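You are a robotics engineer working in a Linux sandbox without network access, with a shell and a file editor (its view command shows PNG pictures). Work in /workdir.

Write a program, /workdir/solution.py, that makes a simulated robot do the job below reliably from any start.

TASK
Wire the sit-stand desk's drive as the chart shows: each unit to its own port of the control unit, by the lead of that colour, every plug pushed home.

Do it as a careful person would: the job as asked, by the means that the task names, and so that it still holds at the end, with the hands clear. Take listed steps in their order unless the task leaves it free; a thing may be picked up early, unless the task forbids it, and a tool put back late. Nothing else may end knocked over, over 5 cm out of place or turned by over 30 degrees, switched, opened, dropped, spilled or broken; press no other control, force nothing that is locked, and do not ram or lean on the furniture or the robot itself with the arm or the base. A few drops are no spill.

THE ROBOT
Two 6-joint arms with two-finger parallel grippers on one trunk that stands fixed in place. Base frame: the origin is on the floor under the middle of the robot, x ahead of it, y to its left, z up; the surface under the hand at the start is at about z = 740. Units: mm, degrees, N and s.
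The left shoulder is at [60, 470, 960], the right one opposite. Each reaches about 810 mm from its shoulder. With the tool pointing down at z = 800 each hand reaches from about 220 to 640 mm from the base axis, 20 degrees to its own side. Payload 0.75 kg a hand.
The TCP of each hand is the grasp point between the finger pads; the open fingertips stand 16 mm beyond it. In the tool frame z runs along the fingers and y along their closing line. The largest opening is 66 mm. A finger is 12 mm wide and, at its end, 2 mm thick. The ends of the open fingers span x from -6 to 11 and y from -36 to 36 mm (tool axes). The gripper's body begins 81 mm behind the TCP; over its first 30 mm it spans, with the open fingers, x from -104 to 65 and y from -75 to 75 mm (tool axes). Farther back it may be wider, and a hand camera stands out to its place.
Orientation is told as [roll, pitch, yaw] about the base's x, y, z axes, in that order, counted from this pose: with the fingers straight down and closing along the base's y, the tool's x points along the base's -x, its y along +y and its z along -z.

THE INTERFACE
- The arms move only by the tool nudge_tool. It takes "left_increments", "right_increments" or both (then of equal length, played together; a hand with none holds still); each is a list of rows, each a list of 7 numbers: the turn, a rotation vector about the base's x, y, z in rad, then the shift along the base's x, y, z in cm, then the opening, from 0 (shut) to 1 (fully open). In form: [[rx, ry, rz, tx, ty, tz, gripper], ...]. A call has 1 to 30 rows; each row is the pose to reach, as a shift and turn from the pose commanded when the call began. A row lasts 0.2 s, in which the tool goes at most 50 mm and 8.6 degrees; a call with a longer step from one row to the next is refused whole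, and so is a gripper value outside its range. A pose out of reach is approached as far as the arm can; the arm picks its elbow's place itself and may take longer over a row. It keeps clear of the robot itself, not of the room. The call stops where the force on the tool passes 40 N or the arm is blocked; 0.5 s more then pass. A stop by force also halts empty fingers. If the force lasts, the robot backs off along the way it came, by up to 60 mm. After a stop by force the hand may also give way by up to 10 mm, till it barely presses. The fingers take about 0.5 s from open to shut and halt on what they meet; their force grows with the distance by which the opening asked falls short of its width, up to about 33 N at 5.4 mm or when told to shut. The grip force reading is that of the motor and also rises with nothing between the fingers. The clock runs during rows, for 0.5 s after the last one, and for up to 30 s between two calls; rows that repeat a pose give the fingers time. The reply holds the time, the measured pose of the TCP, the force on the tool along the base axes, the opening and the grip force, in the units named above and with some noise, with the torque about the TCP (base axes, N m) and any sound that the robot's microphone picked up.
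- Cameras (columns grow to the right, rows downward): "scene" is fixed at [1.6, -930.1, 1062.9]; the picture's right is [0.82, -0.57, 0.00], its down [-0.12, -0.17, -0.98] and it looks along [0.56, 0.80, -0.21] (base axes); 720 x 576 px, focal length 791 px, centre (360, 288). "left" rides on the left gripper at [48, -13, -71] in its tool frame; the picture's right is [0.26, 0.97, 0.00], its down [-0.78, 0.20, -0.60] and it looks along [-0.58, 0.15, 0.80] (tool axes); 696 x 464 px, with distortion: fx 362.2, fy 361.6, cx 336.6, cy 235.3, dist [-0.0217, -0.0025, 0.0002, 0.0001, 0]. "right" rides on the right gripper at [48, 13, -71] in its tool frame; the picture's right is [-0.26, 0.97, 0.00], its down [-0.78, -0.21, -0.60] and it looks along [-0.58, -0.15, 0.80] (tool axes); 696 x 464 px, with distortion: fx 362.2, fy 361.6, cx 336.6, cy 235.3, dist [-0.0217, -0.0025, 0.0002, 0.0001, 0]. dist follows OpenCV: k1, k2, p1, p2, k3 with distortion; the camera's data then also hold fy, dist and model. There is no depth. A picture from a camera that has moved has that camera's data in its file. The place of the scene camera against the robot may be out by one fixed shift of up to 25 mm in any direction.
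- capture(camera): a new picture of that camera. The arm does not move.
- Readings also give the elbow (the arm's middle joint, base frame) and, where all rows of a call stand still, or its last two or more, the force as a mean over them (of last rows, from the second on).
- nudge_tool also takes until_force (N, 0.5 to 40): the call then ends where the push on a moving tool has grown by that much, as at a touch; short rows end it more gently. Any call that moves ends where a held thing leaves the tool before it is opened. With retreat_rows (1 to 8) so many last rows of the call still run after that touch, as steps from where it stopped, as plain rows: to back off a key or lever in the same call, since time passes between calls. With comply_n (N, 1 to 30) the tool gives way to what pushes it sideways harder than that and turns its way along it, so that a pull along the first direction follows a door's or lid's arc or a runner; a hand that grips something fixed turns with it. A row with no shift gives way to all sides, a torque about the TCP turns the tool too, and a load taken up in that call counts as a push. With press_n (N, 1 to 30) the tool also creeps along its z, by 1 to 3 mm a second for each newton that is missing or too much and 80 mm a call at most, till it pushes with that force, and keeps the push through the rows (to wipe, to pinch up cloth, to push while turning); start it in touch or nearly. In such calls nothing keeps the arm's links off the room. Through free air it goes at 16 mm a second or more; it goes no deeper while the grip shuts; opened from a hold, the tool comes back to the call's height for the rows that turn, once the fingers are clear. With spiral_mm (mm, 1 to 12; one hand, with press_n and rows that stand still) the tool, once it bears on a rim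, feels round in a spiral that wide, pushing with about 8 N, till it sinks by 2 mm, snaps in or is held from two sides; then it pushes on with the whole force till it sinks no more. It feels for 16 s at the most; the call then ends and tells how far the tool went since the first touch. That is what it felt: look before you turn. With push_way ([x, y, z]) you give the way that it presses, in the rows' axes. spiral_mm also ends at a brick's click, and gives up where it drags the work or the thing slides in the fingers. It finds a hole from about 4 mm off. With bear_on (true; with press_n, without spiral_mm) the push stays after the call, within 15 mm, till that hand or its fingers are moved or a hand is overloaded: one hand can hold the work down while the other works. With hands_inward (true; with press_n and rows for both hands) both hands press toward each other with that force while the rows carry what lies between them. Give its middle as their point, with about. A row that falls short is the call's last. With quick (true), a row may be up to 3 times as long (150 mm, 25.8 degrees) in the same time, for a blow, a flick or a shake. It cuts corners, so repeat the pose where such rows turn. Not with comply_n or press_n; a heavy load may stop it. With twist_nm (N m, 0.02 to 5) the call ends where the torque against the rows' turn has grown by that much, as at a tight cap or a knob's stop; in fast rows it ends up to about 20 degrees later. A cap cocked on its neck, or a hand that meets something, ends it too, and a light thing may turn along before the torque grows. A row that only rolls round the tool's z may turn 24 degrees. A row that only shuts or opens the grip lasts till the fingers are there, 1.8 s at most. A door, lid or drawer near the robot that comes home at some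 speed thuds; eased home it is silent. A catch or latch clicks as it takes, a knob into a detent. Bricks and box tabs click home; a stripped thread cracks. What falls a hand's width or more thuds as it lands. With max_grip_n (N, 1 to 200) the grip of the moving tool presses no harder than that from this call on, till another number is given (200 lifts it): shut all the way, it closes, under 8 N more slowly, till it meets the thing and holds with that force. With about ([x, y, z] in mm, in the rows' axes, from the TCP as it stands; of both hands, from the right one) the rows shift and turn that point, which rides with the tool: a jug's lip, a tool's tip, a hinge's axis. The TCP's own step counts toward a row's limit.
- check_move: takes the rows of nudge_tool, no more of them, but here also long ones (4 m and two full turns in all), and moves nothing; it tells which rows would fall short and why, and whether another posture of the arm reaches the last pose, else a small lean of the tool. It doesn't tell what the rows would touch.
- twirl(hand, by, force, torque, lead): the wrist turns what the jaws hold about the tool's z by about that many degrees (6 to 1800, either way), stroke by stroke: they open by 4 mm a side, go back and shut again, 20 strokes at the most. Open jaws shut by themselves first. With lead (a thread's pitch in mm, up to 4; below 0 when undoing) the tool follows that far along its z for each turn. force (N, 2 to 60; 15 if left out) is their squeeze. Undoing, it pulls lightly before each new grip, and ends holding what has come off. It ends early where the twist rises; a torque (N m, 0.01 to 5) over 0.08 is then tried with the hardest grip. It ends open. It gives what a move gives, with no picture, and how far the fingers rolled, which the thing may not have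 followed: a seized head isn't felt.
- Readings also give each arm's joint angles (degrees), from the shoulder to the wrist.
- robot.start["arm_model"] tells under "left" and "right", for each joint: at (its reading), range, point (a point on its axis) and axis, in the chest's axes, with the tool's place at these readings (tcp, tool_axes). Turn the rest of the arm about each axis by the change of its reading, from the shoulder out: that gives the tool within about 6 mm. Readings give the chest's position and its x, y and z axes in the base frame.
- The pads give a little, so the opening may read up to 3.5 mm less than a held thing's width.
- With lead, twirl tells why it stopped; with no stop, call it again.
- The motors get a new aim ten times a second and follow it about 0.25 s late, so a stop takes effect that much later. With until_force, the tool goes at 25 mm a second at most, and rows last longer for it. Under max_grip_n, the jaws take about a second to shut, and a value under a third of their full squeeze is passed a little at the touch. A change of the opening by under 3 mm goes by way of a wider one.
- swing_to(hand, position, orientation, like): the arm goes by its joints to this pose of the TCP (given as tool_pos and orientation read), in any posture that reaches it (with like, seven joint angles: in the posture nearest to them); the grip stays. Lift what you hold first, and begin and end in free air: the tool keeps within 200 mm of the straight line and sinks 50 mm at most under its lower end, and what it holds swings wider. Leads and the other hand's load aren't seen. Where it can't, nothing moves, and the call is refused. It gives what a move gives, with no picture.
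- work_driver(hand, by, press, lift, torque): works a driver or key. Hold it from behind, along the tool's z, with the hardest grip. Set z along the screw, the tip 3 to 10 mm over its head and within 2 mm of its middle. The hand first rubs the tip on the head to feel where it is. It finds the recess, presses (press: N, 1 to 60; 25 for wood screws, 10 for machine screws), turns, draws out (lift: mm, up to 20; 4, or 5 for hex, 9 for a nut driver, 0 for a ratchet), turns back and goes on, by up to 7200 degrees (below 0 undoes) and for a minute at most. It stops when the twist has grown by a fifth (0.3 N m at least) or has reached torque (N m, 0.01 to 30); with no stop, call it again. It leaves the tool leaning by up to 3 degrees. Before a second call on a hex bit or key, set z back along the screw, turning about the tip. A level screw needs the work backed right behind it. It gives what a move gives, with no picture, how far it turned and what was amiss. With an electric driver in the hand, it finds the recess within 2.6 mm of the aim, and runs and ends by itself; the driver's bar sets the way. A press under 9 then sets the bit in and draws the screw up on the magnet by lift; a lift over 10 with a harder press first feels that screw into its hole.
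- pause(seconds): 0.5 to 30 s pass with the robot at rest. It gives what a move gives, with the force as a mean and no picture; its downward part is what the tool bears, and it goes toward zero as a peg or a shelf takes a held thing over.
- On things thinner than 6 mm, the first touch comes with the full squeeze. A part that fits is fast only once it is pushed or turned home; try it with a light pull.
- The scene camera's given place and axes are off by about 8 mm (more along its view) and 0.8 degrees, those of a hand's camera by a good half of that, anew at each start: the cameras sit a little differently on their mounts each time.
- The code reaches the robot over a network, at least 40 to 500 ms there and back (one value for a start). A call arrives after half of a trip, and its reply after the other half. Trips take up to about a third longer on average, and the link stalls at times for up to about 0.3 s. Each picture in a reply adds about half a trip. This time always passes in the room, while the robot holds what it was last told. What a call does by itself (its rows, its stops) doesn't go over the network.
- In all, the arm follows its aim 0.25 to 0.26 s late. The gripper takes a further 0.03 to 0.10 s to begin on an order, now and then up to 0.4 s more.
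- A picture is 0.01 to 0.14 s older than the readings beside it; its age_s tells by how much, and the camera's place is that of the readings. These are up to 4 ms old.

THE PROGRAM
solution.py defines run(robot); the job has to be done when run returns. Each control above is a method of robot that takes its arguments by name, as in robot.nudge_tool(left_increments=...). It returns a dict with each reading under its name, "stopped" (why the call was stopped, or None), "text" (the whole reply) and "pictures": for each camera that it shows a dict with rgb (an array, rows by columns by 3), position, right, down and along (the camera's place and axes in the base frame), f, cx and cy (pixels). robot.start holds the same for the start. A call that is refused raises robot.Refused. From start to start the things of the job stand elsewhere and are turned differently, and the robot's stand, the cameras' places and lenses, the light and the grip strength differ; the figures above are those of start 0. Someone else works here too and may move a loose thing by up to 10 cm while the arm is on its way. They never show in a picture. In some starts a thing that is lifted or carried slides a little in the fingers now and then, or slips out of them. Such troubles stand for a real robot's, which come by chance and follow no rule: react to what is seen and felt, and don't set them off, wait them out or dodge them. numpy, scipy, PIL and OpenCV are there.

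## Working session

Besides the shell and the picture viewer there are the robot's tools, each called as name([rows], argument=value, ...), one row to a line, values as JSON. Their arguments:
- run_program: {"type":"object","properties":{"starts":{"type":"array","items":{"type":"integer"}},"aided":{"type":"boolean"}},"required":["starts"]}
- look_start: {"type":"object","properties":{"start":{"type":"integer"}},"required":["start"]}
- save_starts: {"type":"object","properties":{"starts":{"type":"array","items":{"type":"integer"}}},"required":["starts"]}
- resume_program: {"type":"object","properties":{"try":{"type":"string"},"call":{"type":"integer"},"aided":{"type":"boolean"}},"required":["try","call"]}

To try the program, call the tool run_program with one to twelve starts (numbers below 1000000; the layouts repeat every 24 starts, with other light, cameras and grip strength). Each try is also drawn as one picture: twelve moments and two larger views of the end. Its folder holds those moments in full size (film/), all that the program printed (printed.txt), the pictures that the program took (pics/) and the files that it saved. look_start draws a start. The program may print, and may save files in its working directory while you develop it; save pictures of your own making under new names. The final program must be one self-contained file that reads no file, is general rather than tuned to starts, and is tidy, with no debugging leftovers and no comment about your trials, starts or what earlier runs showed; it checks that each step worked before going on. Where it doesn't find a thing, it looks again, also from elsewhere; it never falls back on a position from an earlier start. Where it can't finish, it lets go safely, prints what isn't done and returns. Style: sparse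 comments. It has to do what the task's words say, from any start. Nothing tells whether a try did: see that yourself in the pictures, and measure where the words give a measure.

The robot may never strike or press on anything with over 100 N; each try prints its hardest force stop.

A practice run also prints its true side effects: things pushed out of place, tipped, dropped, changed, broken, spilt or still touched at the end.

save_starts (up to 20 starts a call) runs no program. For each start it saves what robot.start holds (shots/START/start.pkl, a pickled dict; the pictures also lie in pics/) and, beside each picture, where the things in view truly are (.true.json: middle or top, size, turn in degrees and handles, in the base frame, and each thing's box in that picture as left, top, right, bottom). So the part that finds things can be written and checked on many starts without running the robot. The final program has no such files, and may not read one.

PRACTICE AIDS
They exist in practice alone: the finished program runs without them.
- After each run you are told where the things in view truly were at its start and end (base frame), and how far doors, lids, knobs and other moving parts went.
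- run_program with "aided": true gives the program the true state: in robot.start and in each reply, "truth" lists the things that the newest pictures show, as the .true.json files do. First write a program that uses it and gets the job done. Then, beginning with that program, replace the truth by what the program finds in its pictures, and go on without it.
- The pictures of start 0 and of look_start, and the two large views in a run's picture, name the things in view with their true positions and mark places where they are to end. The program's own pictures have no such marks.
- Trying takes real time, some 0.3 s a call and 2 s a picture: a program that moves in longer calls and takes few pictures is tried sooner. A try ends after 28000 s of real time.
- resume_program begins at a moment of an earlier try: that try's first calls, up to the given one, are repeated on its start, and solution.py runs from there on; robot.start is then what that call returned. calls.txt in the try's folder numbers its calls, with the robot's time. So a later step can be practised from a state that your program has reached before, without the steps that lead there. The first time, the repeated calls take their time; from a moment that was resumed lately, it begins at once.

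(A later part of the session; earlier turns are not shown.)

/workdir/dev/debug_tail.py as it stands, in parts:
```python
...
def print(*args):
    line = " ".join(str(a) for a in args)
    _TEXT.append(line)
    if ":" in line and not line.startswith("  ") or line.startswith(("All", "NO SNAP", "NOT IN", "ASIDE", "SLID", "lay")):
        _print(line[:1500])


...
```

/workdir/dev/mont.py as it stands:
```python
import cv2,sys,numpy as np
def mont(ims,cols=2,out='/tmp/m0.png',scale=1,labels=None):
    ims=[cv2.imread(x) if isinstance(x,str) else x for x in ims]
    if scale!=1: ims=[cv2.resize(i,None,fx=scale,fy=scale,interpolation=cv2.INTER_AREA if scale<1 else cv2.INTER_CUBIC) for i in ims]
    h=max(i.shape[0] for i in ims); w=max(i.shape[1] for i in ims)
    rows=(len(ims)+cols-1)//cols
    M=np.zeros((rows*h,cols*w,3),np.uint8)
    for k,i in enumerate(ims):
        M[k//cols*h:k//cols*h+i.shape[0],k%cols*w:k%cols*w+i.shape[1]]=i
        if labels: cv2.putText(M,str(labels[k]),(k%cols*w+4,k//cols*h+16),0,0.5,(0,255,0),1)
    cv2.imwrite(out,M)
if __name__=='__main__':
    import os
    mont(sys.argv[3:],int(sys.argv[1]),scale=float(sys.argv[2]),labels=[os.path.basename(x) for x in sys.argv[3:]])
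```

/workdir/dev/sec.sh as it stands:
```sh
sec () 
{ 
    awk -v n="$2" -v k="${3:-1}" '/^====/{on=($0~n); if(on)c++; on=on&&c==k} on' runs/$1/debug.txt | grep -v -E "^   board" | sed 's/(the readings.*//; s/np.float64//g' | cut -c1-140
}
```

```bash
cd /workdir && cat src/p3_model.py src/p4_arm.py dev/debug_tail.py
```

```text
JOINTS = [0, 1, 3, 4, 5, 6]
SIDES = ("left", "right")


def read_tool(reply, side):
    return pose(reply[side + "_tool_pos"], euler(*reply[side + "_orientation"]) @ DOWN)


class Chain:
    """An arm's kinematics as its readings tell them."""

    def __init__(self, model, chest):
        self.rest, self.limits = np.array(model["at"])[JOINTS], np.array(model["range"])[JOINTS]
        self.points, self.axes = np.array(model["point"])[JOINTS] + chest, unit(np.array(model["axis"])[JOINTS])
        self.tool = pose(np.add(model["tcp"], chest), Rotation.from_matrix(np.transpose(model["tool_axes"])).as_matrix())

    def links(self, q):
        turns = Rotation.from_rotvec(self.axes * np.radians(q - self.rest)[:, None]).as_matrix()
        axes, points, turned, moved = np.zeros((6, 3)), np.zeros((6, 3)), np.eye(3), np.zeros(3)
        for k, turn in enumerate(turns):
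            axes[k], points[k] = turned @ self.axes[k], turned @ self.points[k] + moved
            turned = turned @ turn
            moved = points[k] - turned @ self.points[k]
        return pose(moved, turned) @ self.tool, points, axes

    def forward(self, q):
        return self.links(q)[0]

    def slope(self, q):
        """The tool's twist, in its own axes, for a degree of each joint."""
        at, points, axes = self.links(q)
        return np.hstack([np.radians(np.cross(axes, at[:3, 3] - points)) @ at[:3, :3], axes @ at[:3, :3]]).T

    def load(self, q):
        """Rough torque of gravity on each joint, N m."""
        at, points, axes = self.links(q)
        masses = np.array([(points[1] + points[2]) / 2, (points[2] + points[4]) / 2, apply(at, (10, 0, -120))])
        lever = np.array([(masses[k:] - point).sum(0) for point, k in zip(points, (0, 0, 1, 2, 2, 2))])
        return (np.cross(lever, (0, 0, -0.0085)) * axes).sum(1)

    def solve(self, goal, q, forward=None):
        """Joint angles near q for a tool pose, or None."""
        for _ in range(30):
            miss = log(inv((forward or self.forward)(q)) @ goal)
            if np.abs(miss).max() < 0.005:
                return q
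            slope = self.slope(q)
            step = np.linalg.solve(slope.T @ slope + 1e-4 * np.eye(6), slope.T @ miss)
            q = q + step * min(1, 20 / np.abs(step).max())
        return None

    def sharpen(self, at, q):
        """Joint readings are coarse; the tool's pose tells them more finely."""
        weight, fine = np.diag([44, 44, 44, 200, 200, 200]), q
        for _ in range(3):
            slope = self.slope(fine)
            pull = slope.T @ weight @ log(inv(self.forward(fine)) @ at) + 10 * (q - fine)
            fine = fine + np.linalg.solve(slope.T @ weight @ slope + 10 * np.eye(6), pull)
        return fine

    def stretch(self, q):
        points = self.links(q)[1]
        return np.linalg.norm(points[4] - points[1])


class Belief:
    """Kalman filter for the board's place and for how the arms and cameras differ from their readings.

    For each arm it holds joint offsets, joint flex under gravity, a passing error of the joints
    and the camera's mounting error.
    """

    OFFSET, FLEX, PLAY, MOUNT = (np.arange(6) + 6 * k for k in range(4))
    PLAY_SIGMA = np.array([0.08, 0.08, 0.08, 0.2, 0.2, 0.2])

    def __init__(self, start):
        self.chains = {s: Chain(start["arm_model"][s], np.array(start["chest position"])) for s in SIDES}
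        self.given = {s: inv(read_tool(start, s)) @ Picture(start["pictures"][s]).read for s in SIDES}
        self.board, self.placed = pose((500, 0, 740)), False
        self.first, self.last = dict(left=6, right=30), {}
        arm = [1.5, 1.5, 2, 3.5, 3.5, 3.5] + [0.3, 0.3, 0.4, 1, 1, 1] + list(self.PLAY_SIGMA) + [3, 3, 4, 1, 1, 1]
        self.x, self.cov = np.zeros(54), spread(50, 130, 3, 0.2, 0.2, 4, *arm, *arm)

    def base(self, x=None):
        return self.board @ exp((self.x if x is None else x)[:6])

    def tool(self, side, q, x=None):
        """Where the tool truly is, on the board."""
        chain, own = self.chains[side], (self.x if x is None else x)[self.first[side]:]
        true = q + own[self.OFFSET] + own[self.FLEX] * chain.load(q) + own[self.PLAY]
        return inv(self.base(x)) @ chain.forward(true)

    def mount(self, side, x=None):
        return self.given[side] @ exp((self.x if x is None else x)[self.first[side] + self.MOUNT])

    def camera(self, side, q, x=None):
        return self.tool(side, q, x) @ self.mount(side, x)

    def joints(self, side, goal, near):
        return self.chains[side].solve(goal, near, lambda q: self.tool(side, q))

    def travel(self, side, q):
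        keep = np.exp(-np.abs(q - self.last.get(side, q)).sum() / 25 - 0.02)
        play, self.last[side] = self.first[side] + self.PLAY, q
        self.x[play] *= keep
        self.cov[play] *= keep
        self.cov[:, play] *= keep
        self.cov[play, play] += (1 - keep ** 2) * self.PLAY_SIGMA ** 2

    def linear(self, view, x):
        at = view(x)
        return at, log(inv(at) @ np.array([view(x + 0.01 * e) for e in np.eye(len(x))])).T / 0.01

    def expect(self, view):
        at, slope = self.linear(view, self.x)
        return at, slope @ self.cov @ slope.T

    def absorb(self, view, fit, floor=np.zeros((6, 6))):
        x = self.x
        for _ in range(3):
            at, slope = self.linear(view, x)
            away = log(inv(fit.at) @ at) + slope @ (self.x - x)
            gain = self.cov @ slope.T @ np.linalg.inv(np.eye(6) + fit.info @ (slope @ self.cov @ slope.T + floor))
            x, before = self.x + gain @ (fit.pull - fit.info @ away), x
            if np.abs(x - before).max() < 0.5:
                break
        cov = self.cov - gain @ fit.info @ slope @ self.cov
        self.x, self.cov = x, (cov + cov.T) / 2

    def see_fingers(self, side, picture, gap):
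        def view(x):
            return inv(self.mount(side, x))

        at, cov = self.expect(view)
        floor = spread(0.3, 0.3, 0.3, 0.3, 0.3, 0.3)
        fit = Fit(picture, finger_shape(gap), at, cov + floor, "black")
        fit.search_outline((12, 8, 6, 4, 3, 2), cap=0.15).refine((4, 3, 2, 2))
        if fit.share > 0.84:
            self.absorb(view, fit, floor)
        return fit.share > 0.84

    def see_board(self, side, q, picture):
        def view(x):
            return inv(self.camera(side, q, x))

        self.travel(side, q)
        at, cov = self.expect(view)
        about = adjoint(inv(at) @ inv(self.mount(side)))
        fit = fit_board(picture, at, 2 * cov + about @ spread(0.5, 0.5, 0.5, 0.2, 0.2, 0.2) @ about.T, not self.placed)
        good = fit.share > 0.75 and fit.count > 250 if not self.placed else fit.share > 0.55 and fit.count > 15
        if good and not self.placed:
            found = picture.read @ fit.at
            self.board, self.placed = pose((*found[:2, 3], 741)), True
        if good:
            self.absorb(view, fit)
        picture.camera = self.camera(side, q)
        return fit if good else None


class Setback(Exception):
    """A step didn't work and may be tried again."""


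class Arm:
    """Moves one arm by true poses on the board, making up for sag and friction in its joints.

    A Kalman filter learns by how much the command must lead each joint: a passing bias, a share
    for gravity and a share for friction. It also learns where the command itself stands.
    """

    BIAS, SAG, DRAG, AIM = (np.arange(6) + 6 * k for k in range(4))
    FRICTION = np.array([0.14, 0.9, 0.45, 0.15, 0.18, 0.17])
    STIFFNESS = np.array([62, 125, 160, 70, 115, 12]) / 3.283
    JITTER = spread(0.45, 0.45, 0.45, 0.04, 0.04, 0.04)

    def __init__(self, robot, belief, side):
        self.robot, self.belief, self.side, self.chain = robot, belief, side, belief.chains[side]
        self.sign = 1 if side == "left" else -1
        self.snapped = False
        self.take(robot.start)
        self.aim, self.opening = read_tool(robot.start, side), 66.0
        self.lead = np.r_[np.zeros(6), 0, -0.14, -0.12, -1, -1, 0, self.FRICTION, np.zeros(6)]
        self.doubt = spread(*[0.1] * 6, 0, 0.04, 0.04, 0.7, 0.7, 0, *0.25 * self.FRICTION, 6, 6, 8, 1, 1, 1)
        self.way, self.finger_views = np.zeros(6), 0

    def take(self, reply):
        self.reply, self.gap = reply, reply[self.side + "_finger_gap"]
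        self.snapped |= "snap" in str(reply.get("heard"))
        self.q = self.chain.sharpen(read_tool(reply, self.side), np.array(reply[self.side + "_joint angles"])[JOINTS])

    @property
    def tool(self):
        return self.belief.tool(self.side, self.q)

    def command(self, q, way):
        return q + self.lead[self.BIAS] + self.lead[self.SAG] * self.chain.load(q) + self.lead[self.DRAG] * way

    def lose_aim(self, aim):
        self.aim = aim
        self.doubt[self.AIM] = self.doubt[:, self.AIM] = 0
        self.doubt[self.AIM, self.AIM] = np.square([6, 6, 8, 1, 1, 1])

    def send(self, commands, openings, **options):
        """Plays joint commands; tells whether they ran to their end."""
        poses, last = [], self.aim
        for command, opening in zip(commands, openings):
            goal = self.chain.forward(command)
            distance, angle = apart(last, goal)
            parts = int(max(distance / 48, angle / 8.3)) + 1
            poses += [(blend(last, goal, (k + 1) / parts), opening) for k in range(parts)]
            last = goal
        for first in range(0, len(poses), 30):
            rows = [[*Rotation.from_matrix(at[:3, :3] @ self.aim[:3, :3].T).as_rotvec(),
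                     *(at[:3, 3] - self.aim[:3, 3]) / 10, opening / 66] for at, opening in poses[first:first + 30]]
            self.take(self.robot.nudge_tool(**{self.side + "_increments": np.array(rows).tolist()}, **options))
            self.aim, self.opening = poses[first:first + 30][-1]
            if self.reply["stopped"] or "out of reach" in self.reply["text"]:
                self.lose_aim(read_tool(self.reply, self.side))
                return False
        return True

    def route(self, goals, pace):
        path, at = [self.q], self.tool
        for n, goal in enumerate(goals):
            distance, angle = apart(at, goal)
            steps = int(max(distance / pace, angle / 6)) + 1
            shares = list(np.arange(1, steps + 1) / steps)
            if n == len(goals) - 1 and distance / steps > 6:
                shares.insert(-1, 1 - 0.25 / steps)
            for share in shares:
                q = self.belief.joints(self.side, blend(at, goal, share), path[-1])
                if q is None or self.chain.stretch(q) > 603 or (np.abs(q[3:]) > (172, 120, 172)).any():
                    raise Setback("out of reach")
                path.append(q)
            at = goal

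    def move(self, *goals, opening=None, pace=35, free=True):
        """Straight lines through the goals."""
        path = self.route(goals, pace)
        way, run, commands = np.zeros(6), np.zeros(6), []
        for before, q in zip(path, path[1:]):
            step = q - before
            turned = (np.abs(step) > 0.025 / (len(path) - 1)) & (np.sign(step) != way)
            way, run = np.where(turned, np.sign(step), way), np.where(turned, 0, run) + np.abs(step)
            commands.append(self.command(q, way))
        if len(commands) > 2:
            commands.append(commands[-1])
        self.way, travel = way, np.abs(path[-1] - path[0])
        self.doubt[self.BIAS, self.BIAS] += (0.002 * travel.sum() + 0.008) ** 2
        self.doubt[self.DRAG, self.DRAG] += ((0.0003 * travel.sum() + 0.002) * self.FRICTION) ** 2
        if not self.send(commands, [self.opening if opening is None else opening] * len(commands)):
            raise Setback(self.reply["stopped"] or "out of reach")
        if free:
            direct, moved = run > np.abs(np.diff(path, axis=0)).sum(0) - 0.05, self.q - path[0]
            self.learn(commands[-1], np.where(direct, np.where(np.abs(moved) > 0.06, np.sign(moved), way), way * (run > 0.8)))

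    def learn(self, command, way):
        """Joints that were sliding tell their lead."""
        into = np.linalg.inv(self.chain.slope(self.q))
        aimed = into @ np.block([[self.aim[:3, :3].T, np.zeros((3, 3))], [np.zeros((3, 3)), np.eye(3)]])
        told = way != 0
        slope = np.hstack([np.eye(6), np.diag(self.chain.load(self.q)), np.diag(way), -aimed])[told]
        noise = (into @ self.JITTER @ into.T + 0.03 ** 2 * np.eye(6))[told][:, told]
        gain = self.doubt @ slope.T @ np.linalg.inv(slope @ self.doubt @ slope.T + noise)
        self.lead += gain @ (command - self.command(self.q, way))[told]
        self.doubt -= gain @ slope @ self.doubt
        self.lead[self.DRAG] = np.clip(self.lead[self.DRAG], 0.5 * self.FRICTION, 2 * self.FRICTION)
        self.aim = shifted(self.aim @ exp(self.lead[self.AIM] * (0, 0, 0, 1, 1, 1)), *self.lead[self.AIM[:3]])
        self.lead[self.AIM] = 0

    def push(self, held, force, goal=None):
        """Bends the joints so that they push along the held plug's axis, steering toward a goal if there is one.

        The friction of a stretched arm counts toward the force stop, so its shoulder and elbow are
        left standing under a hard push and the other joints do the work.
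        """
        slope = adjoint(inv(held)) @ self.chain.slope(self.q)
        way = np.clip(15 * np.linalg.solve(slope, np.eye(6)[0]), -1, 1) * (0 if goal is None else np.copysign(1, force))
        drag = np.linalg.norm(np.linalg.solve(slope.T, self.STIFFNESS * self.lead[self.DRAG] * way)[:3])
        if goal is None or abs(force) + drag > 28:
            q, way = self.q, way * np.clip((24 - abs(force)) / (drag + 1), 0, 1)
        else:
            q = self.route([goal], 50)[-1]
        back = np.zeros(2) if goal is None else np.clip((inv(self.tool @ held) @ goal @ held)[1:3, 3], -3, 3)
        load = np.r_[force, min(abs(force), 10) * back * (0.2, 0.1)]
        self.way, command = way, self.command(q, way) + load @ slope[:3] / self.STIFFNESS
        before = self.chain.solve(self.aim, self.q)
        return self.send([command if before is None else (before + command) / 2, command, command], [self.opening] * 3)

    def grip(self, opening):
        self.take(self.robot.nudge_tool(**{self.side + "_increments": [[0] * 6 + [opening / 66]] * 3}))
        self.opening = opening
        if self.reply["stopped"]:
            self.lose_aim(read_tool(self.reply, self.side))

    def look(self, plugs=(), held=None):
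        """A picture with the camera's true place. Plugs on the board and in the hand are masked."""
        picture = Picture(self.robot.capture(camera=self.side)["pictures"][self.side])
        self.q = self.chain.sharpen(picture.read @ inv(self.belief.given[self.side]), self.q)
        return self.study(picture, plugs, held)

    def study(self, picture, plugs=(), held=None):
        if self.gap > 60 and self.finger_views < 3:
            self.finger_views += self.belief.see_fingers(self.side, picture, self.gap)
        tool = inv(self.belief.mount(self.side))
        picture.fingers = picture.silhouette(tool, finger_hulls(self.gap), 4)
        picture.covered = picture.fingers.copy()
        for colour, at in [(colour, inv(self.tool) @ at) for colour, at in plugs] + [held] * bool(held):
            picture.covered |= picture.silhouette(tool @ at, plug_hull(colour), 5)
        picture.board = self.belief.see_board(self.side, self.q, picture)
        return picture


import pickle as _pickle
import traceback as _traceback
np.set_printoptions(suppress=True, precision=2, linewidth=200)
_LOG, _MOVES, _TEXT, _print = [], [], [], print
Arm.force = property(lambda self: np.array(self.reply[self.side + "_contact_force"]))


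def print(*args):
    line = " ".join(str(a) for a in args)
    _TEXT.append(line)
    if ":" in line and not line.startswith("  ") or line.startswith(("All", "NO SNAP", "NOT IN", "ASIDE", "SLID", "lay")):
        _print(line[:1500])


class _Recorder:
    def __init__(self, robot):
        self.robot, self.Refused, self.start = robot, robot.Refused, robot.start
        _LOG.append(("start", {}, self.slim(robot.start)))

    def slim(self, reply):
        out = dict(reply)
        out["pictures"] = {k: {a: b for a, b in v.items() if a != "rgb"} for k, v in reply.get("pictures", {}).items()}
        return out

    def __getattr__(self, name):
        def call(**kw):
            reply = getattr(self.robot, name)(**kw)
            _LOG.append((name, kw, self.slim(reply)))
            if name == "capture":
                print("   [pic %d]" % sum(l[0] == "capture" for l in _LOG), "call", len(_LOG) - 1, kw["camera"])
            else:
                extra = [t for t in reply["text"].split("chest axes")[1].split("\n")[1:] if not t.startswith("stops so")]
                if extra:
                    print("   !!", len(_LOG) - 1, reply["clock"], extra)
            return reply
        return call


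_send, _run = Arm.send, run


def _logged_send(self, commands, openings, **options):
    before = self.q
    ok = _send(self, commands, openings, **options)
    _MOVES.append(dict(side=self.side, u=commands[-1], way=self.way, before=before, q=self.q, lead=self.lead.copy(), call=len(_LOG) - 1,
                       tool=self.tool, base=self.belief.base(), force=self.force, free=self.command(self.q, self.way)))
    return ok


Arm.send = _logged_send
_study, _PICS = Arm.study, []


def _logged_study(self, picture, plugs=(), held=None):
    before = self.tool
    _study(self, picture, plugs, held)
    _PICS.append(dict(n=sum(l[0] == "capture" for l in _LOG), call=len(_LOG) - 1, side=self.side, q=self.q, camera=picture.camera, mount=self.belief.mount(self.side),
                      gap=self.gap, held=held, plugs=list(plugs), jump=log(inv(before) @ self.tool), board=picture.board and (picture.board.share, picture.board.count)))
    if not picture.board or np.abs(_PICS[-1]["jump"][:3]).max() > 1:
        print("   board", _PICS[-1]["board"], _PICS[-1]["jump"])
    return picture


Arm.study = _logged_study


def run(robot):
    try:
        _run(_Recorder(robot))
    except Exception:
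        print(_traceback.format_exc()[-1400:])
    finally:
        open("debug.txt", "w").write("\n".join(_TEXT))
        _pickle.dump((_LOG, _MOVES, _PICS), open("log.pkl", "wb"))
```

```bash
cd /workdir && . dev/sec.sh; sec 018_start22 M2 1 | head -90
```

```text
==== M2 black right 20 True False [-15.15   0.    11.06]
   [pic 23] call 142 right
follow 0.84 [-0.27  0.49  1.55  0.23  0.02  0.38]
gap 18.7 offset [-0.83 -0.17 -0.45 -0.16 -0.08  0.13]
   [pic 24] call 152 right
check 0.46 [-1.12 -0.8  -0.9   0.05  0.53  0.06] 0.68 [ -4.99  -0.36   3.32   0.06 -12.23  -0.74]
SLID
nearer -0.9
   [pic 25] call 157 right
check 0.72 [-0.03 -0.09  0.08 -0.12 -0.44 -0.35] 0.62 [-0.17 -0.22  0.3  -0.09 -0.45 -0.09]
nearer -0.9
-8 [-19.4    0.64   0.32   0.08  -0.23  -0.33] [-15.5 -17.7   2.3]
-5 [-15.7   -0.89   0.92  -0.01   0.18   0.07] [-15.3 -18.8   2.3]
-2 [-13.13  -0.23   0.36  -0.3   -0.23   0.23] [-15.5 -19.2   1.8]
push 0.0 [-10.92  -0.27   0.19   0.     0.08   0.17] [-14.7 -18.2   2.7]
push 0.0 [-9.42  0.98 -0.04  0.09  0.09  0.28] [-18.4 -19.2   1.6]
push 0.0 [-9.35  0.94 -0.45  0.    0.18  0.27] [-18.2 -19.6   2.3]
push 3.5 [-9.07  0.97 -0.47  0.1   0.29  0.28] [ 5.3 12.   0.8]
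push 7.0 [-8.58  0.14  0.52  0.08  0.4  -0.02] [-5.4  5.  -0.1]
NOT IN
   [pic 26] call 172 right
check 0.78 [-0.04 -0.13  0.08 -0.11 -0.42 -0.36] 0.75 [-0.14 -0.15  0.27 -0.06 -0.7  -0.33]
nearer -0.7
   [pic 27] call 177 right
check 0.73 [-0.02 -0.11  0.06 -0.11 -0.48 -0.36] 0.71 [-0.02 -0.15  0.17 -0.1  -1.09 -0.28]
nearer -0.8
-8 [-18.18  -0.24   0.99   0.08  -0.01  -0.07] [-15.4 -17.6   2.6]
-5 [-15.69  -0.03   0.46   0.07   0.    -0.07] [-15.6 -18.8   1.4]
-2 [-13.29   0.19   0.43   0.05   0.02  -0.07] [-16.1 -18.7   2.4]
push 0.0 [-11.31   0.08   0.01   0.07   0.    -0.07] [-16.4 -20.    1.2]
push 0.0 [-9.22  0.28  0.29  0.07  0.01 -0.07] [-17.2 -20.1   1.7]
push 0.0 [-9.07  0.68 -0.04 -0.03  0.21  0.01] [-17.8 -20.3   1.2]
push 3.5 [-8.79  0.5  -0.06 -0.03  0.31  0.12] [-4.7  0.7  1. ]
push 7.0 [-8.4   0.4   0.24  0.06  0.3  -0.57] [ 0.9 11.9  1.6]
NOT IN
   [pic 28] call 192 right
check 0.76 [-0.03 -0.11  0.06 -0.14 -0.47 -0.35] 0.82 [-0.17  0.16  1.19  0.18 -6.26  0.61]
nearer -0.8
   [pic 29] call 197 right
check 0.7 [-0.06 -0.12  0.11 -0.12 -0.47 -0.31] 0.62 [-0.08 -0.16  0.17 -0.15 -0.59  0.04]
nearer -0.7
-8 [-19.72  -0.33  -0.2   -0.01  -0.     0.02] [-15.3 -18.2   1.5]
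-5 [-16.23  -0.62   0.26  -0.02   0.01   0.02] [-14.9 -18.    2.1]
-2 [-13.53  -0.6    0.53  -0.02   0.02   0.02] [-15.7 -19.2   2.2]
push 0.0 [-11.55   0.19   0.71  -0.01   0.01   0.02] [-16.2 -19.9   1.2]
push 0.0 [-9.78  0.48  0.39  0.    0.    0.03] [-16.8 -18.6   2.5]
push 0.0 [-9.28  0.9   0.27 -0.11  0.12  0.12] [-18.3 -20.6   2.7]
push 3.5 [-9.    0.08  1.24 -0.32  0.33  0.09] [-21.4 -19.2   0.5]
push 7.0 [-8.82 -0.01  1.53 -0.23  0.43 -0.  ] [-24.3 -19.3   0. ]
NOT IN
lay [-100.   -60.     6.8]
M2: it won't go in
   [pic 30] call 216 right
found 2.8 [-102.41  -58.56    6.42] [-0.17  0.05  0.5 ]
```

```bash
cd /workdir && . dev/sec.sh; grep -n "seat power\|==== power" runs/018_start2/debug.txt | cut -c1-170; sec 018_start2 power 1 | tail -32; ls runs/018_start2; cat runs/018_start2/printed.txt | tail -30
```

```text
252:==== power supply red left 15 True False [-13.83   0.    12.13]
275:seat power supply True [1.18 1.08 0.74 0.9 ] 0.85 81 [-0.29  0.19 -0.27 -0.14 -0.08 -0.38]
426:seat power supply True [1.19 1.13 0.7  0.8 ] 0.91 78 [-0.45  0.54 -0.19  0.02  0.03 -1.4 ]
==== power supply red left 15 True False [-13.83   0.    12.13]
   [pic 51] call 354 left
follow 0.79 [ 0.29  0.35 -0.06  1.45 -0.4   0.26]
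gap 16.1 offset [-0.8   1.04  0.07 -0.03 -0.05  0.31]
   [pic 52] call 364 left
check 0.85 [-1.16  0.48  0.89 -0.1  -0.01 -0.43] 0.82 [-1.88  0.24  1.42 -0.1   1.05 -0.39]
nearer 1.0
   [pic 53] call 369 left
check 0.76 [-1.16  0.55  0.94 -0.12 -0.09 -0.31] 0.83 [-1.83  0.32  1.44 -0.07  0.83 -0.32]
nearer 1.1
-8 [-16.51  -0.13   0.61   0.06  -0.02   0.24] [-10.7   5.6   1.6]
-5 [-15.05   1.01  -0.28  -0.03   0.2   -0.29] [-9.4  3.3  2.1]
-2 [-10.51  -0.15   0.78  -0.    -0.02  -0.17] [-10.    5.    3.4]
push 0.0 [-8.32  0.4  -0.13  0.01 -0.03  0.04] [-9.7  4.6  2.3]
push 0.0 [-7.63  0.55 -0.06  0.1   0.06  0.07] [-11.8   5.2   1.9]
push 3.5 [-6.55  0.26 -0.01 -0.07  0.17 -0.37] [-12.4   4.4   0.5]
push 3.5 [-5.85  0.37 -0.12 -0.08  0.18 -0.37] [-16.5   5.9   0.4]
push 7.0 [-4.33  0.13 -0.18  0.03  0.07 -0.14] [-18.3   5.3   0.3]
push 7.0 [-3.67  0.16  0.05 -0.07  0.26 -0.15] [-22.4   7.   -0.2]
push 10.5 [-1.94  0.   -0.22  0.02  0.18 -0.03] [-22.3   5.3  -3.2]
   !! 380 498.0 ['heard: snap']
push 10.5 [-0.15  0.08 -0.13 -0.05  0.16 -0.15] [-22.    4.1  -3. ]
   [pic 54] call 386 left
seat power supply True [1.18 1.08 0.74 0.9 ] 0.85 81 [-0.29  0.19 -0.27 -0.14 -0.08 -0.38]
   [pic 55] call 389 right
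found 1.0 [-130.85 -357.98    5.16] [-0.18 -1.39 -9.83]
calls.txt
debug.txt
film
film.png
log.pkl
pics
printed.txt
solution.py
SLID
SLID
All twelve plugs are home.
```

```bash
cd /workdir && cat dev/t_x.py; python3 dev/t_x.py 018_start22:24,25,27,29
```

```text
exec(open('/workdir/dev/lib.py').read())
ims=[];labs=[]
for spec in sys.argv[1:]:
    name,ns=spec.split(':'); r=Run(name)
    for n in map(int,ns.split(',')):
        pic,p=r.pic(n); tool=inv(p['mount']); fits=[Fit(pic,finger_shape(p['gap']),tool,np.eye(6),'black',np.zeros_like(pic.covered))]
        if p['held']: fits.append(Fit(pic,PLUG_SHAPES[p['held'][0]],tool@p['held'][1],np.eye(6),p['held'][0],np.zeros_like(pic.covered)))
        else: fits.append(Fit(pic,BOARD,inv(p['camera']),np.eye(6),None,pic.fingers))
        ims.append(zoom(pic,fits,(348,180),(170,160),2)); labs.append(f'{name} {n}')
        print(n,p['side'],'mount',log(inv(Belief(r.LOG[0][2]|{'pictures':{s:shot(glob.glob(r.dir+f'/pics/000_{s}.png')[0]) for s in SIDES}}).given[p['side']])@p['mount']) if glob.glob(r.dir+'/pics/000_left.png') else p['mount'][:3,3], p['board'], p['jump'])
mont(ims,3,scale=.7,labels=labs)
24 right mount [-0.17  5.64 -4.71 -0.23  0.37  0.57] (0.9489795918367347, 60) [ 0.28  0.26  0.18  0.06 -0.21 -0.02]
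25 right mount [-0.16  5.64 -4.71 -0.23  0.36  0.56] (0.8947964250468291, 50) [ 0.1   0.27  0.12 -0.05  0.05 -0.06]
27 right mount [-0.14  5.64 -4.7  -0.23  0.35  0.56] (0.8828548562837346, 49) [ 0.01  0.17 -0.21 -0.04  0.01  0.08]
29 right mount [-0.12  5.63 -4.7  -0.24  0.34  0.56] (0.8554689678817224, 50) [-0.08 -0.06 -0.04 -0.01  0.02 -0.01]
```

```bash
cd /workdir && . dev/sec.sh; sec 018_start7 M1 1 | head -70
```

```text
==== M1 black right 30 True False [-17.8    0.    11.52]
   [pic 20] call 131 right
follow 0.87 [-0.57  0.1   1.07  1.22 -0.11  0.42]
gap 18.7 offset [ 0.36  0.02  0.29 -0.05 -0.27  0.14]
   [pic 21] call 141 right
check 0.62 [ 0.11  0.05  0.93 -0.04 -0.18  0.13] 0.74 [-1.14 -0.24  1.51  0.16  0.65 -0.35]
nearer -2.0
   [pic 22] call 146 right
check 0.64 [-0.09 -1.22  1.05  0.02 -0.05 -0.12] 0.72 [-0.55 -0.28  1.27  0.09  0.18 -0.14]
nearer 4.5
-8 [-18.46   0.05   0.36   0.14  -0.15  -0.53] [ -9.6 -14.    4.2]
-5 [-17.34   1.75   0.1    0.05  -0.17   0.01] [ -9.6 -14.9   2.6]
-2 [-13.5   -0.59  -0.71  -0.05  -0.17  -0.05] [ -9.5 -14.9   3.4]
push 0.0 [-12.92   1.28  -0.59  -0.02   0.29   0.06] [-10.4 -14.9   3.2]
push 3.5 [-12.61   1.36  -0.77   0.14   0.21  -0.14] [-1.6  5.7  2.2]
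push 7.0 [-9.66 -0.57  0.07  0.04  0.   -0.2 ] [-3.9  8.3 -2.6]
push 7.0 [-7.33 -0.08  0.19 -0.03 -0.1  -0.44] [-19.2 -18.3   1.9]
push 7.0 [-6.83  0.04  0.1   0.05 -0.11 -0.39] [-13.   -5.7   3.5]
push 10.5 [-6.73  0.16  0.16  0.14  0.08 -0.35] [-7.4  7.7 -0.7]
NOT IN
   [pic 23] call 162 right
check 0.62 [-0.18 -1.01  1.54  0.04 -1.47  0.29] 0.64 [-0.18  0.04  1.57 -0.07 -1.77  0.14]
nearer 4.5
   [pic 24] call 167 right
check 0.63 [-0.29 -1.17  1.6   0.08 -1.43 -0.12] 0.69 [ 0.16 -0.02  1.45 -0.16 -2.05  0.19]
SLID
nearer -2.0
-8 [-20.18  -0.19  -2.36  -0.12   0.1   -0.  ] [10.1 16.8 -6.8]
-5 [-17.22  -0.2   -0.79   0.21  -0.     0.07] [ -9.6 -14.8   2.3]
-2 [-13.76   0.55  -0.45   0.12  -0.11   0.13] [-10.  -14.5   2.6]
push 0.0 [-10.65   0.6   -0.06   0.13  -0.05   0.12] [-10.9 -15.1   3. ]
push 0.0 [-7.61  0.13  0.04  0.13 -0.05  0.02] [ -7.2 -10.8   2.6]
push 0.0 [-7.52  0.69  0.02  0.04  0.04  0.27] [-11.8 -16.5   3.2]
push 3.5 [-7.43  0.9  -0.16 -0.33  0.24  0.28] [-9.1 -4.8  2.4]
push 7.0 [-7.23  1.09 -0.16 -0.13  0.24 -0.12] [-15.3 -10.    2.9]
push 10.5 [-7.24  0.75  0.2  -0.4   0.34 -0.06] [-22.7 -13.6   0.1]
NOT IN
   [pic 25] call 183 right
check 0.56 [-0.24 -0.88  0.11  0.1   0.2   0.34] 0.67 [-0.31  0.09  0.14 -0.04  0.18  0.03]
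nearer 4.5
   [pic 26] call 188 right
check 0.65 [-0.29 -1.14  0.17  0.03  0.24 -0.17] 0.64 [-0.01 -0.05  0.02 -0.02 -0.01  0.12]
nearer 4.5
-8 [-18.25  -0.6   -1.22  -0.3    0.17   0.17] [ -8.  -11.7   2.3]
-5 [-14.89   1.49   1.07   0.05  -0.05   0.15] [-10.6 -15.7   2.9]
-2 [-13.07   1.33   0.17   0.12  -0.04  -0.11] [-10.3 -16.7   3.4]
push 0.0 [-12.98   1.23  -0.56   0.04   0.04  -0.05] [-10.4 -14.4   3.8]
push 3.5 [-12.8    1.57  -1.97   0.23   0.14   0.05] [ 0.1 10.3  0.6]
push 7.0 [-12.58   1.08  -1.78  -0.05   0.15   0.2 ] [-9.4  2.3  0.2]
NOT IN
lay [-100.    60.     6.8]
M1: it won't go in
   [pic 27] call 205 right
found 1.8 [-100.23   60.9     5.98] [ 1.   -0.23 10.21]
```

View /tmp/m0.png

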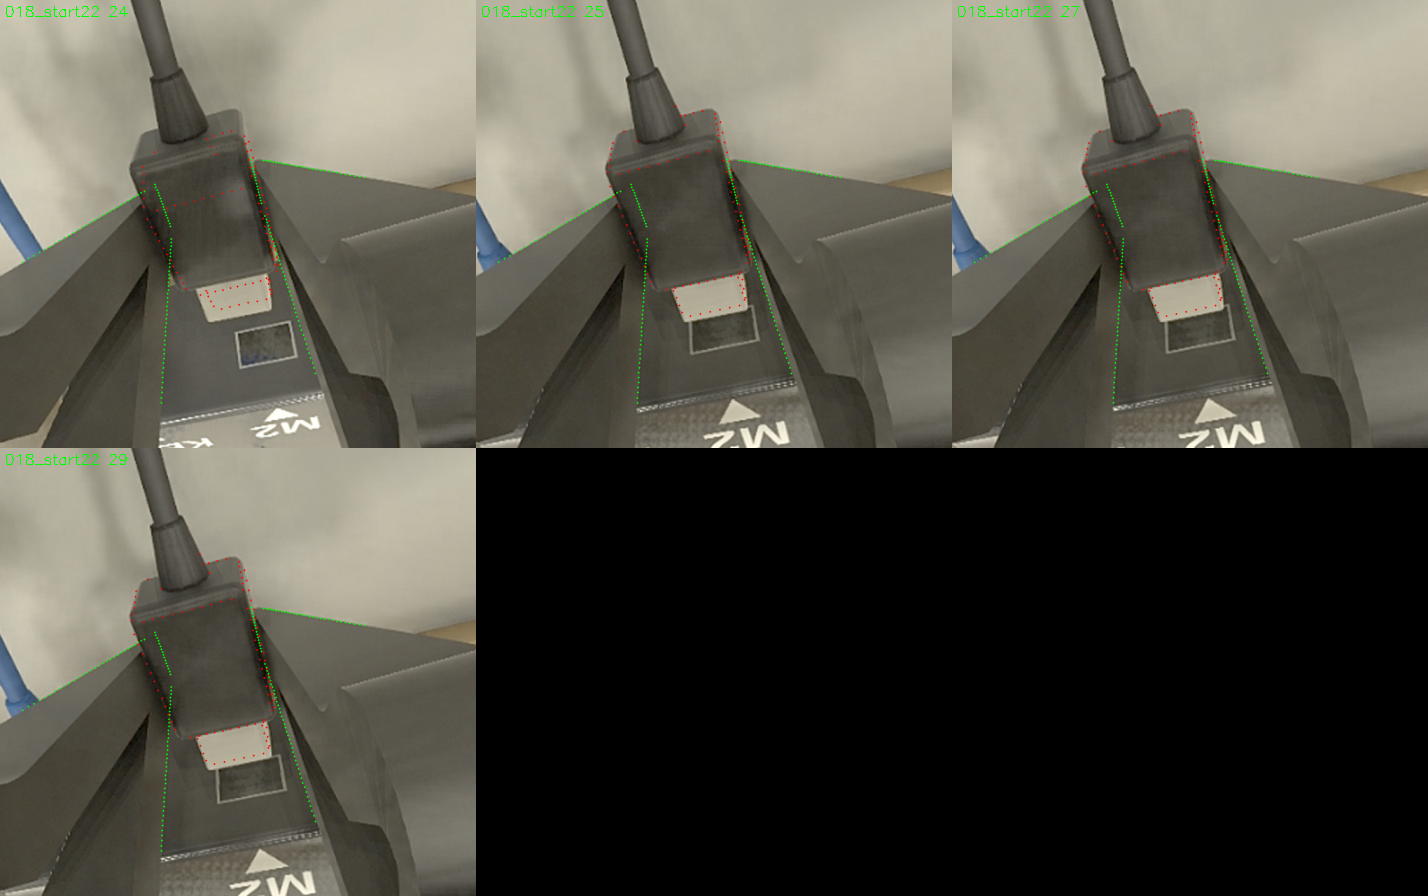

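```bash
cd /workdir && cat dev/t_depth.py | head -70; cat dev/lib.py | head -80
```

```text
exec(open('/workdir/dev/lib.py').read())
import re
def nums(s): return [float(x) for x in re.findall(r'-?\d+\.?\d*(?:e-?\d+)?',s)]
def cases(pattern='01[567]_*'):
    for d in sorted(glob.glob('/workdir/runs/'+pattern)):
        name=os.path.basename(d); L=open(d+'/debug.txt').read().split('\n'); head=None;pic=None
        i=0
        while i<len(L):
            l=L[i]
            if l.startswith('===='): head=l; slid=False; pics=[]
            if l.startswith('   [pic'): pic=int(l.split()[1][:-1])
            if l=='SLID': slid=True
            if l.startswith('check'): chk=nums(l); cp=pic; last=L[i+1]=='SLID'
            if l.startswith('-8 '):
                P=[];j=i+3
                while L[j].startswith(('push','   !!')):
                    if L[j].startswith('push'): P.append(nums(L[j])[:7])
                    j+=1
                P=np.array(P); stall=[p[1] for p,q in zip(P,P[1:]) if q[0]>p[0]]
                m=re.match(r'==== (.*) (\w+) (left|right) (\d+)',head)
                yield dict(run=name,end=m[1],colour=m[2],side=m[3],lean=int(m[4]),pic=cp,chk=np.array(chk),slid=slid,last=last,stall=stall,notin=L[j]=='NOT IN',P=P)
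            i+=1
if __name__=='__main__':
    C=[c for c in cases() if not c['notin'] and not c['slid'] and c['run'] not in('017_start13','017_start16')]
    for side in SIDES:
        for lo,hi in ((0,16),(16,50)):
            X=np.array([(c['chk'][2],c['chk'][1],c['chk'][8],next(s for s in c['stall'] if s>-6.5)) for c in C if c['side']==side and lo<c['lean']<=hi and any(s>-6.5 for s in c['stall'])])
            print(side,lo,hi,len(X),'mean',X.mean(0),'sd',X.std(0),'corr',np.corrcoef(X.T)[3,:3])
    A=list(cases()); print(len(A),'notin',sum(c['notin'] for c in A))
    for c in A:
        if c['notin'] and not(c['side']=='left' and c['run'] in('017_start13','017_start16')): print(c['run'],c['end'],c['side'],c['lean'],c['pic'],c['chk'][[0,1,2,3,5,7,8,9,10,12]],c['slid'],c['last'],c['P'][-1,1:4])
import glob,os,sys,json,pickle
for f in sorted(glob.glob('/workdir/src/p*.py')): exec(compile(open(f).read(),f,'exec'))
sys.path.insert(0,'/workdir/dev')
from mont import mont
np.set_printoptions(suppress=True,precision=2,linewidth=200)
def shot(f):
    d=json.load(open(f.replace('.png','.json'))); d['rgb']=cv2.imread(f)[...,::-1].copy(); return d
def canvas(pic,gamma=.7): return np.ascontiguousarray((255*(pic.rgb[...,::-1]/255.)**gamma).astype(np.uint8))
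def overlay(im,fit,col=(0,255,0),s=1):
    for u in fit.visible()[1]: cv2.circle(im,tuple(np.round((u+.5)*s-.5).astype(int)),1,col,-1) if s>1 else cv2.rectangle(im,tuple(np.round(u).astype(int)),tuple(np.round(u).astype(int)+[1,0]),col)
    return im
def outline(im,mask,col=(255,0,255)):
    cv2.drawContours(im,cv2.findContours(mask,cv2.RETR_LIST,cv2.CHAIN_APPROX_NONE)[0],-1,col,1); return im
def toolpose(r,side): return pose(r[side+'_tool_pos'],euler(*r[side+'_orientation'])@DOWN)
def start_pic(i,side):
    st=pickle.load(open(f'/workdir/shots/{i}/start.pkl','rb'))
    pic=Picture(st['pictures'][side]); given=inv(toolpose(st,side))@pic.read
    Ad=adjoint(given); cov=Ad@spread(3,3,4,1,1,1)@Ad.T
    f=Fit(pic,finger_shape(st[side+'_finger_gap']),inv(given),cov,'black')
    f.search_outline((12,8,6,4,3,2),cap=.15).refine((4,3,2,2))
    pic.covered=pic.silhouette(f.at,finger_hulls(st[side+'_finger_gap']),4)
    return st,pic,f
def torques(chain,r,side,mean=False):
    at=read_tool(r,side); q=chain.sharpen(at,np.array(r[side+'_joint angles'])[JOINTS]); S=chain.slope(q); R=at[:3,:3]
    F=np.array(r.get(side+'_mean force',r[side+'_contact_force']) if mean else r[side+'_contact_force']); T=np.array(r[side+'_ft_torque'])
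    return q,-(S[:3].T@(R.T@F)*180/np.pi/1000+S[3:].T@(R.T@T))
def commands(LOG,side,chain):
    aim=read_tool(LOG[0][2],side); out={}
    for i,(n,k,r) in enumerate(LOG):
        if n=='nudge_tool' and side+'_increments' in k:
            row=np.array(k[side+'_increments'][-1]); aim=pose(aim[:3,3]+10*row[3:6],Rotation.from_rotvec(row[:3]).as_matrix()@aim[:3,:3])
            if r['stopped']: aim=read_tool(r,side)
        if n!='capture': out[i]=chain.solve(aim,np.array(r[side+'_joint angles'])[JOINTS])
    return out
class Run:
    def __init__(self,name):
        self.dir=f'/workdir/runs/{name}'; self.LOG,self.MOVES,self.PICS=pickle.load(open(self.dir+'/log.pkl','rb'))
        self.files=[f for f in sorted(glob.glob(self.dir+'/pics/*.png'),key=lambda f:int(os.path.basename(f).split('_')[0])) if '/000_' not in f]
        self.by={p['n']:p for p in self.PICS if p['n']}
    def pic(self,n):
        p=self.by[n]; pic=Picture(shot(self.files[n-1])); pic.camera=p['camera']; tool=inv(p['mount'])
        pic.fingers=pic.silhouette(tool,finger_hulls(p['gap']),4); pic.covered=pic.fingers.copy()
        for c,at in p['plugs']: pic.covered|=pic.silhouette(inv(pic.camera)@at,plug_hull(c),5)
        return pic,p
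def zoom(pic,fits,centre,half=(110,90),s=2,gamma=.55):
    im=cv2.resize(canvas(pic,gamma),None,fx=s,fy=s,interpolation=cv2.INTER_CUBIC)
    for f,col in zip(fits,((0,255,0),(0,0,255),(255,0,0))): overlay(im,f,col,s)
    u,v=np.clip(np.array(centre).astype(int),half,pic.size-half)
    return im[(v-half[1])*s:(v+half[1])*s,(u-half[0])*s:(u+half[0])*s]
```

```bash
cd /workdir && cat > /tmp/stat18.py <<'E'
import re,glob,sys
import numpy as np
for d in sorted(glob.glob('/workdir/runs/018_*')):
    txt=open(d+'/debug.txt').read().split('\n')
    cur=None;out=[]
    for l in txt:
        if l.startswith('===='):
            cur=dict(name=l[5:].split(' True')[0].split(' False')[0],near=[],notin=0,snap=0,shove=0,slid=0); out.append(cur)
        elif cur is None: continue
        elif l.startswith('nearer'): cur['near'].append(float(l.split()[1]))
        elif l.startswith('NOT IN'): cur['notin']+=1
        elif l.startswith('SLID'): cur['slid']+=1
        elif l.startswith('behind'): cur['shove']+=1
        elif 'heard: snap' in l: cur['snap']+=1
    print(d[-10:])
    for c in out:
        if 'black' in c['name'] or c['notin']: print('   ',c['name'],c['near'],'notin',c['notin'],'slid',c['slid'],'shove',c['shove'],'snap',c['snap'])
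E
python3 /tmp/stat18.py
```

```text
18_start13
    DC red right 25 [0.2, 0.4, 0.6, 0.6] notin 1 slid 1 shove 1 snap 1
    M1 black right 15 [0.5, 0.3] notin 0 slid 0 shove 1 snap 1
    M2 black right 15 [0.4, 0.3] notin 0 slid 0 shove 1 snap 1
    left column black left 9 [-0.1, 0.1] notin 0 slid 0 shove 0 snap 1
    right column black right 9 [0.1, -0.0] notin 0 slid 1 shove 1 snap 1
18_start15
    M1 black left 25 [0.4, 3.3, 0.7, 0.6] notin 1 slid 3 shove 1 snap 1
    M2 black right 15 [-0.4, 0.4] notin 0 slid 0 shove 1 snap 1
    left column black left 12 [0.4, 0.5] notin 0 slid 0 shove 0 snap 1
    right column black right 12 [-0.1, 0.0] notin 0 slid 0 shove 1 snap 1
018_start2
    M1 black left 25 [0.7, 2.2] notin 0 slid 1 shove 1 snap 1
    M2 black right 20 [0.8, 1.2] notin 0 slid 0 shove 1 snap 1
    left column black left 9 [-0.1, -0.0] notin 0 slid 0 shove 1 snap 1
    right column black right 9 [-0.7, -0.7] notin 0 slid 0 shove 0 snap 1
18_start21
    M1 black right 30 [-1.4, -1.0] notin 0 slid 0 shove 1 snap 1
    M2 black right 15 [1.4, 1.8] notin 0 slid 0 shove 0 snap 1
    left column black left 15 [-1.0, -0.7] notin 0 slid 0 shove 1 snap 1
    right column black right 12 [0.4, 0.4] notin 0 slid 0 shove 0 snap 1
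18_start22
    M1 black left 15 [0.9, 1.4] notin 0 slid 0 shove 0 snap 1
    M2 black right 20 [-0.9, -0.9, -0.7, -0.8, -0.8, -0.7] notin 3 slid 1 shove 0 snap 0
    M2 black right 20 [0.4, 1.0] notin 0 slid 0 shove 0 snap 1
    left column black left 9 [0.8, 0.8] notin 0 slid 0 shove 0 snap 1
    right column black right 9 [-1.2, -1.3] notin 0 slid 0 shove 0 snap 1
18_start23
    M1 black left 25 [-0.7, -0.6] notin 0 slid 0 shove 1 snap 1
    M2 black right 15 [0.8, 1.4] notin 0 slid 0 shove 1 snap 1
    left column black left 12 [0.3, 0.3] notin 0 slid 0 shove 0 snap 1
    right column black right 15 [-0.4, -0.4] notin 0 slid 0 shove 1 snap 1
018_start6
    M2 black right 15 [1.0, 1.2] notin 0 slid 0 shove 1 snap 1
    M1 black left 15 [1.0, 1.4] notin 0 slid 1 shove 1 snap 1
    left column black left 9 [0.5, 0.8] notin 0 slid 0 shove 1 snap 1
    right column black right 9 [0.3, 0.4] notin 0 slid 0 shove 1 snap 1
018_start7
    M1 black right 30 [-2.0, 4.5, 4.5, -2.0, 4.5, 4.5] notin 3 slid 1 shove 0 snap 0
    M1 black right 30 [-1.6, 3.8, 4.4, -1.5] notin 1 slid 2 shove 1 snap 1
    M2 black right 15 [-1.0, 1.0, -1.4, -1.7] notin 1 slid 2 shove 1 snap 1
    left column black left 9 [0.3, 0.4] notin 0 slid 0 shove 1 snap 1
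    right column black right 9 [1.2, 0.9] notin 0 slid 0 shove 0 snap 1
```

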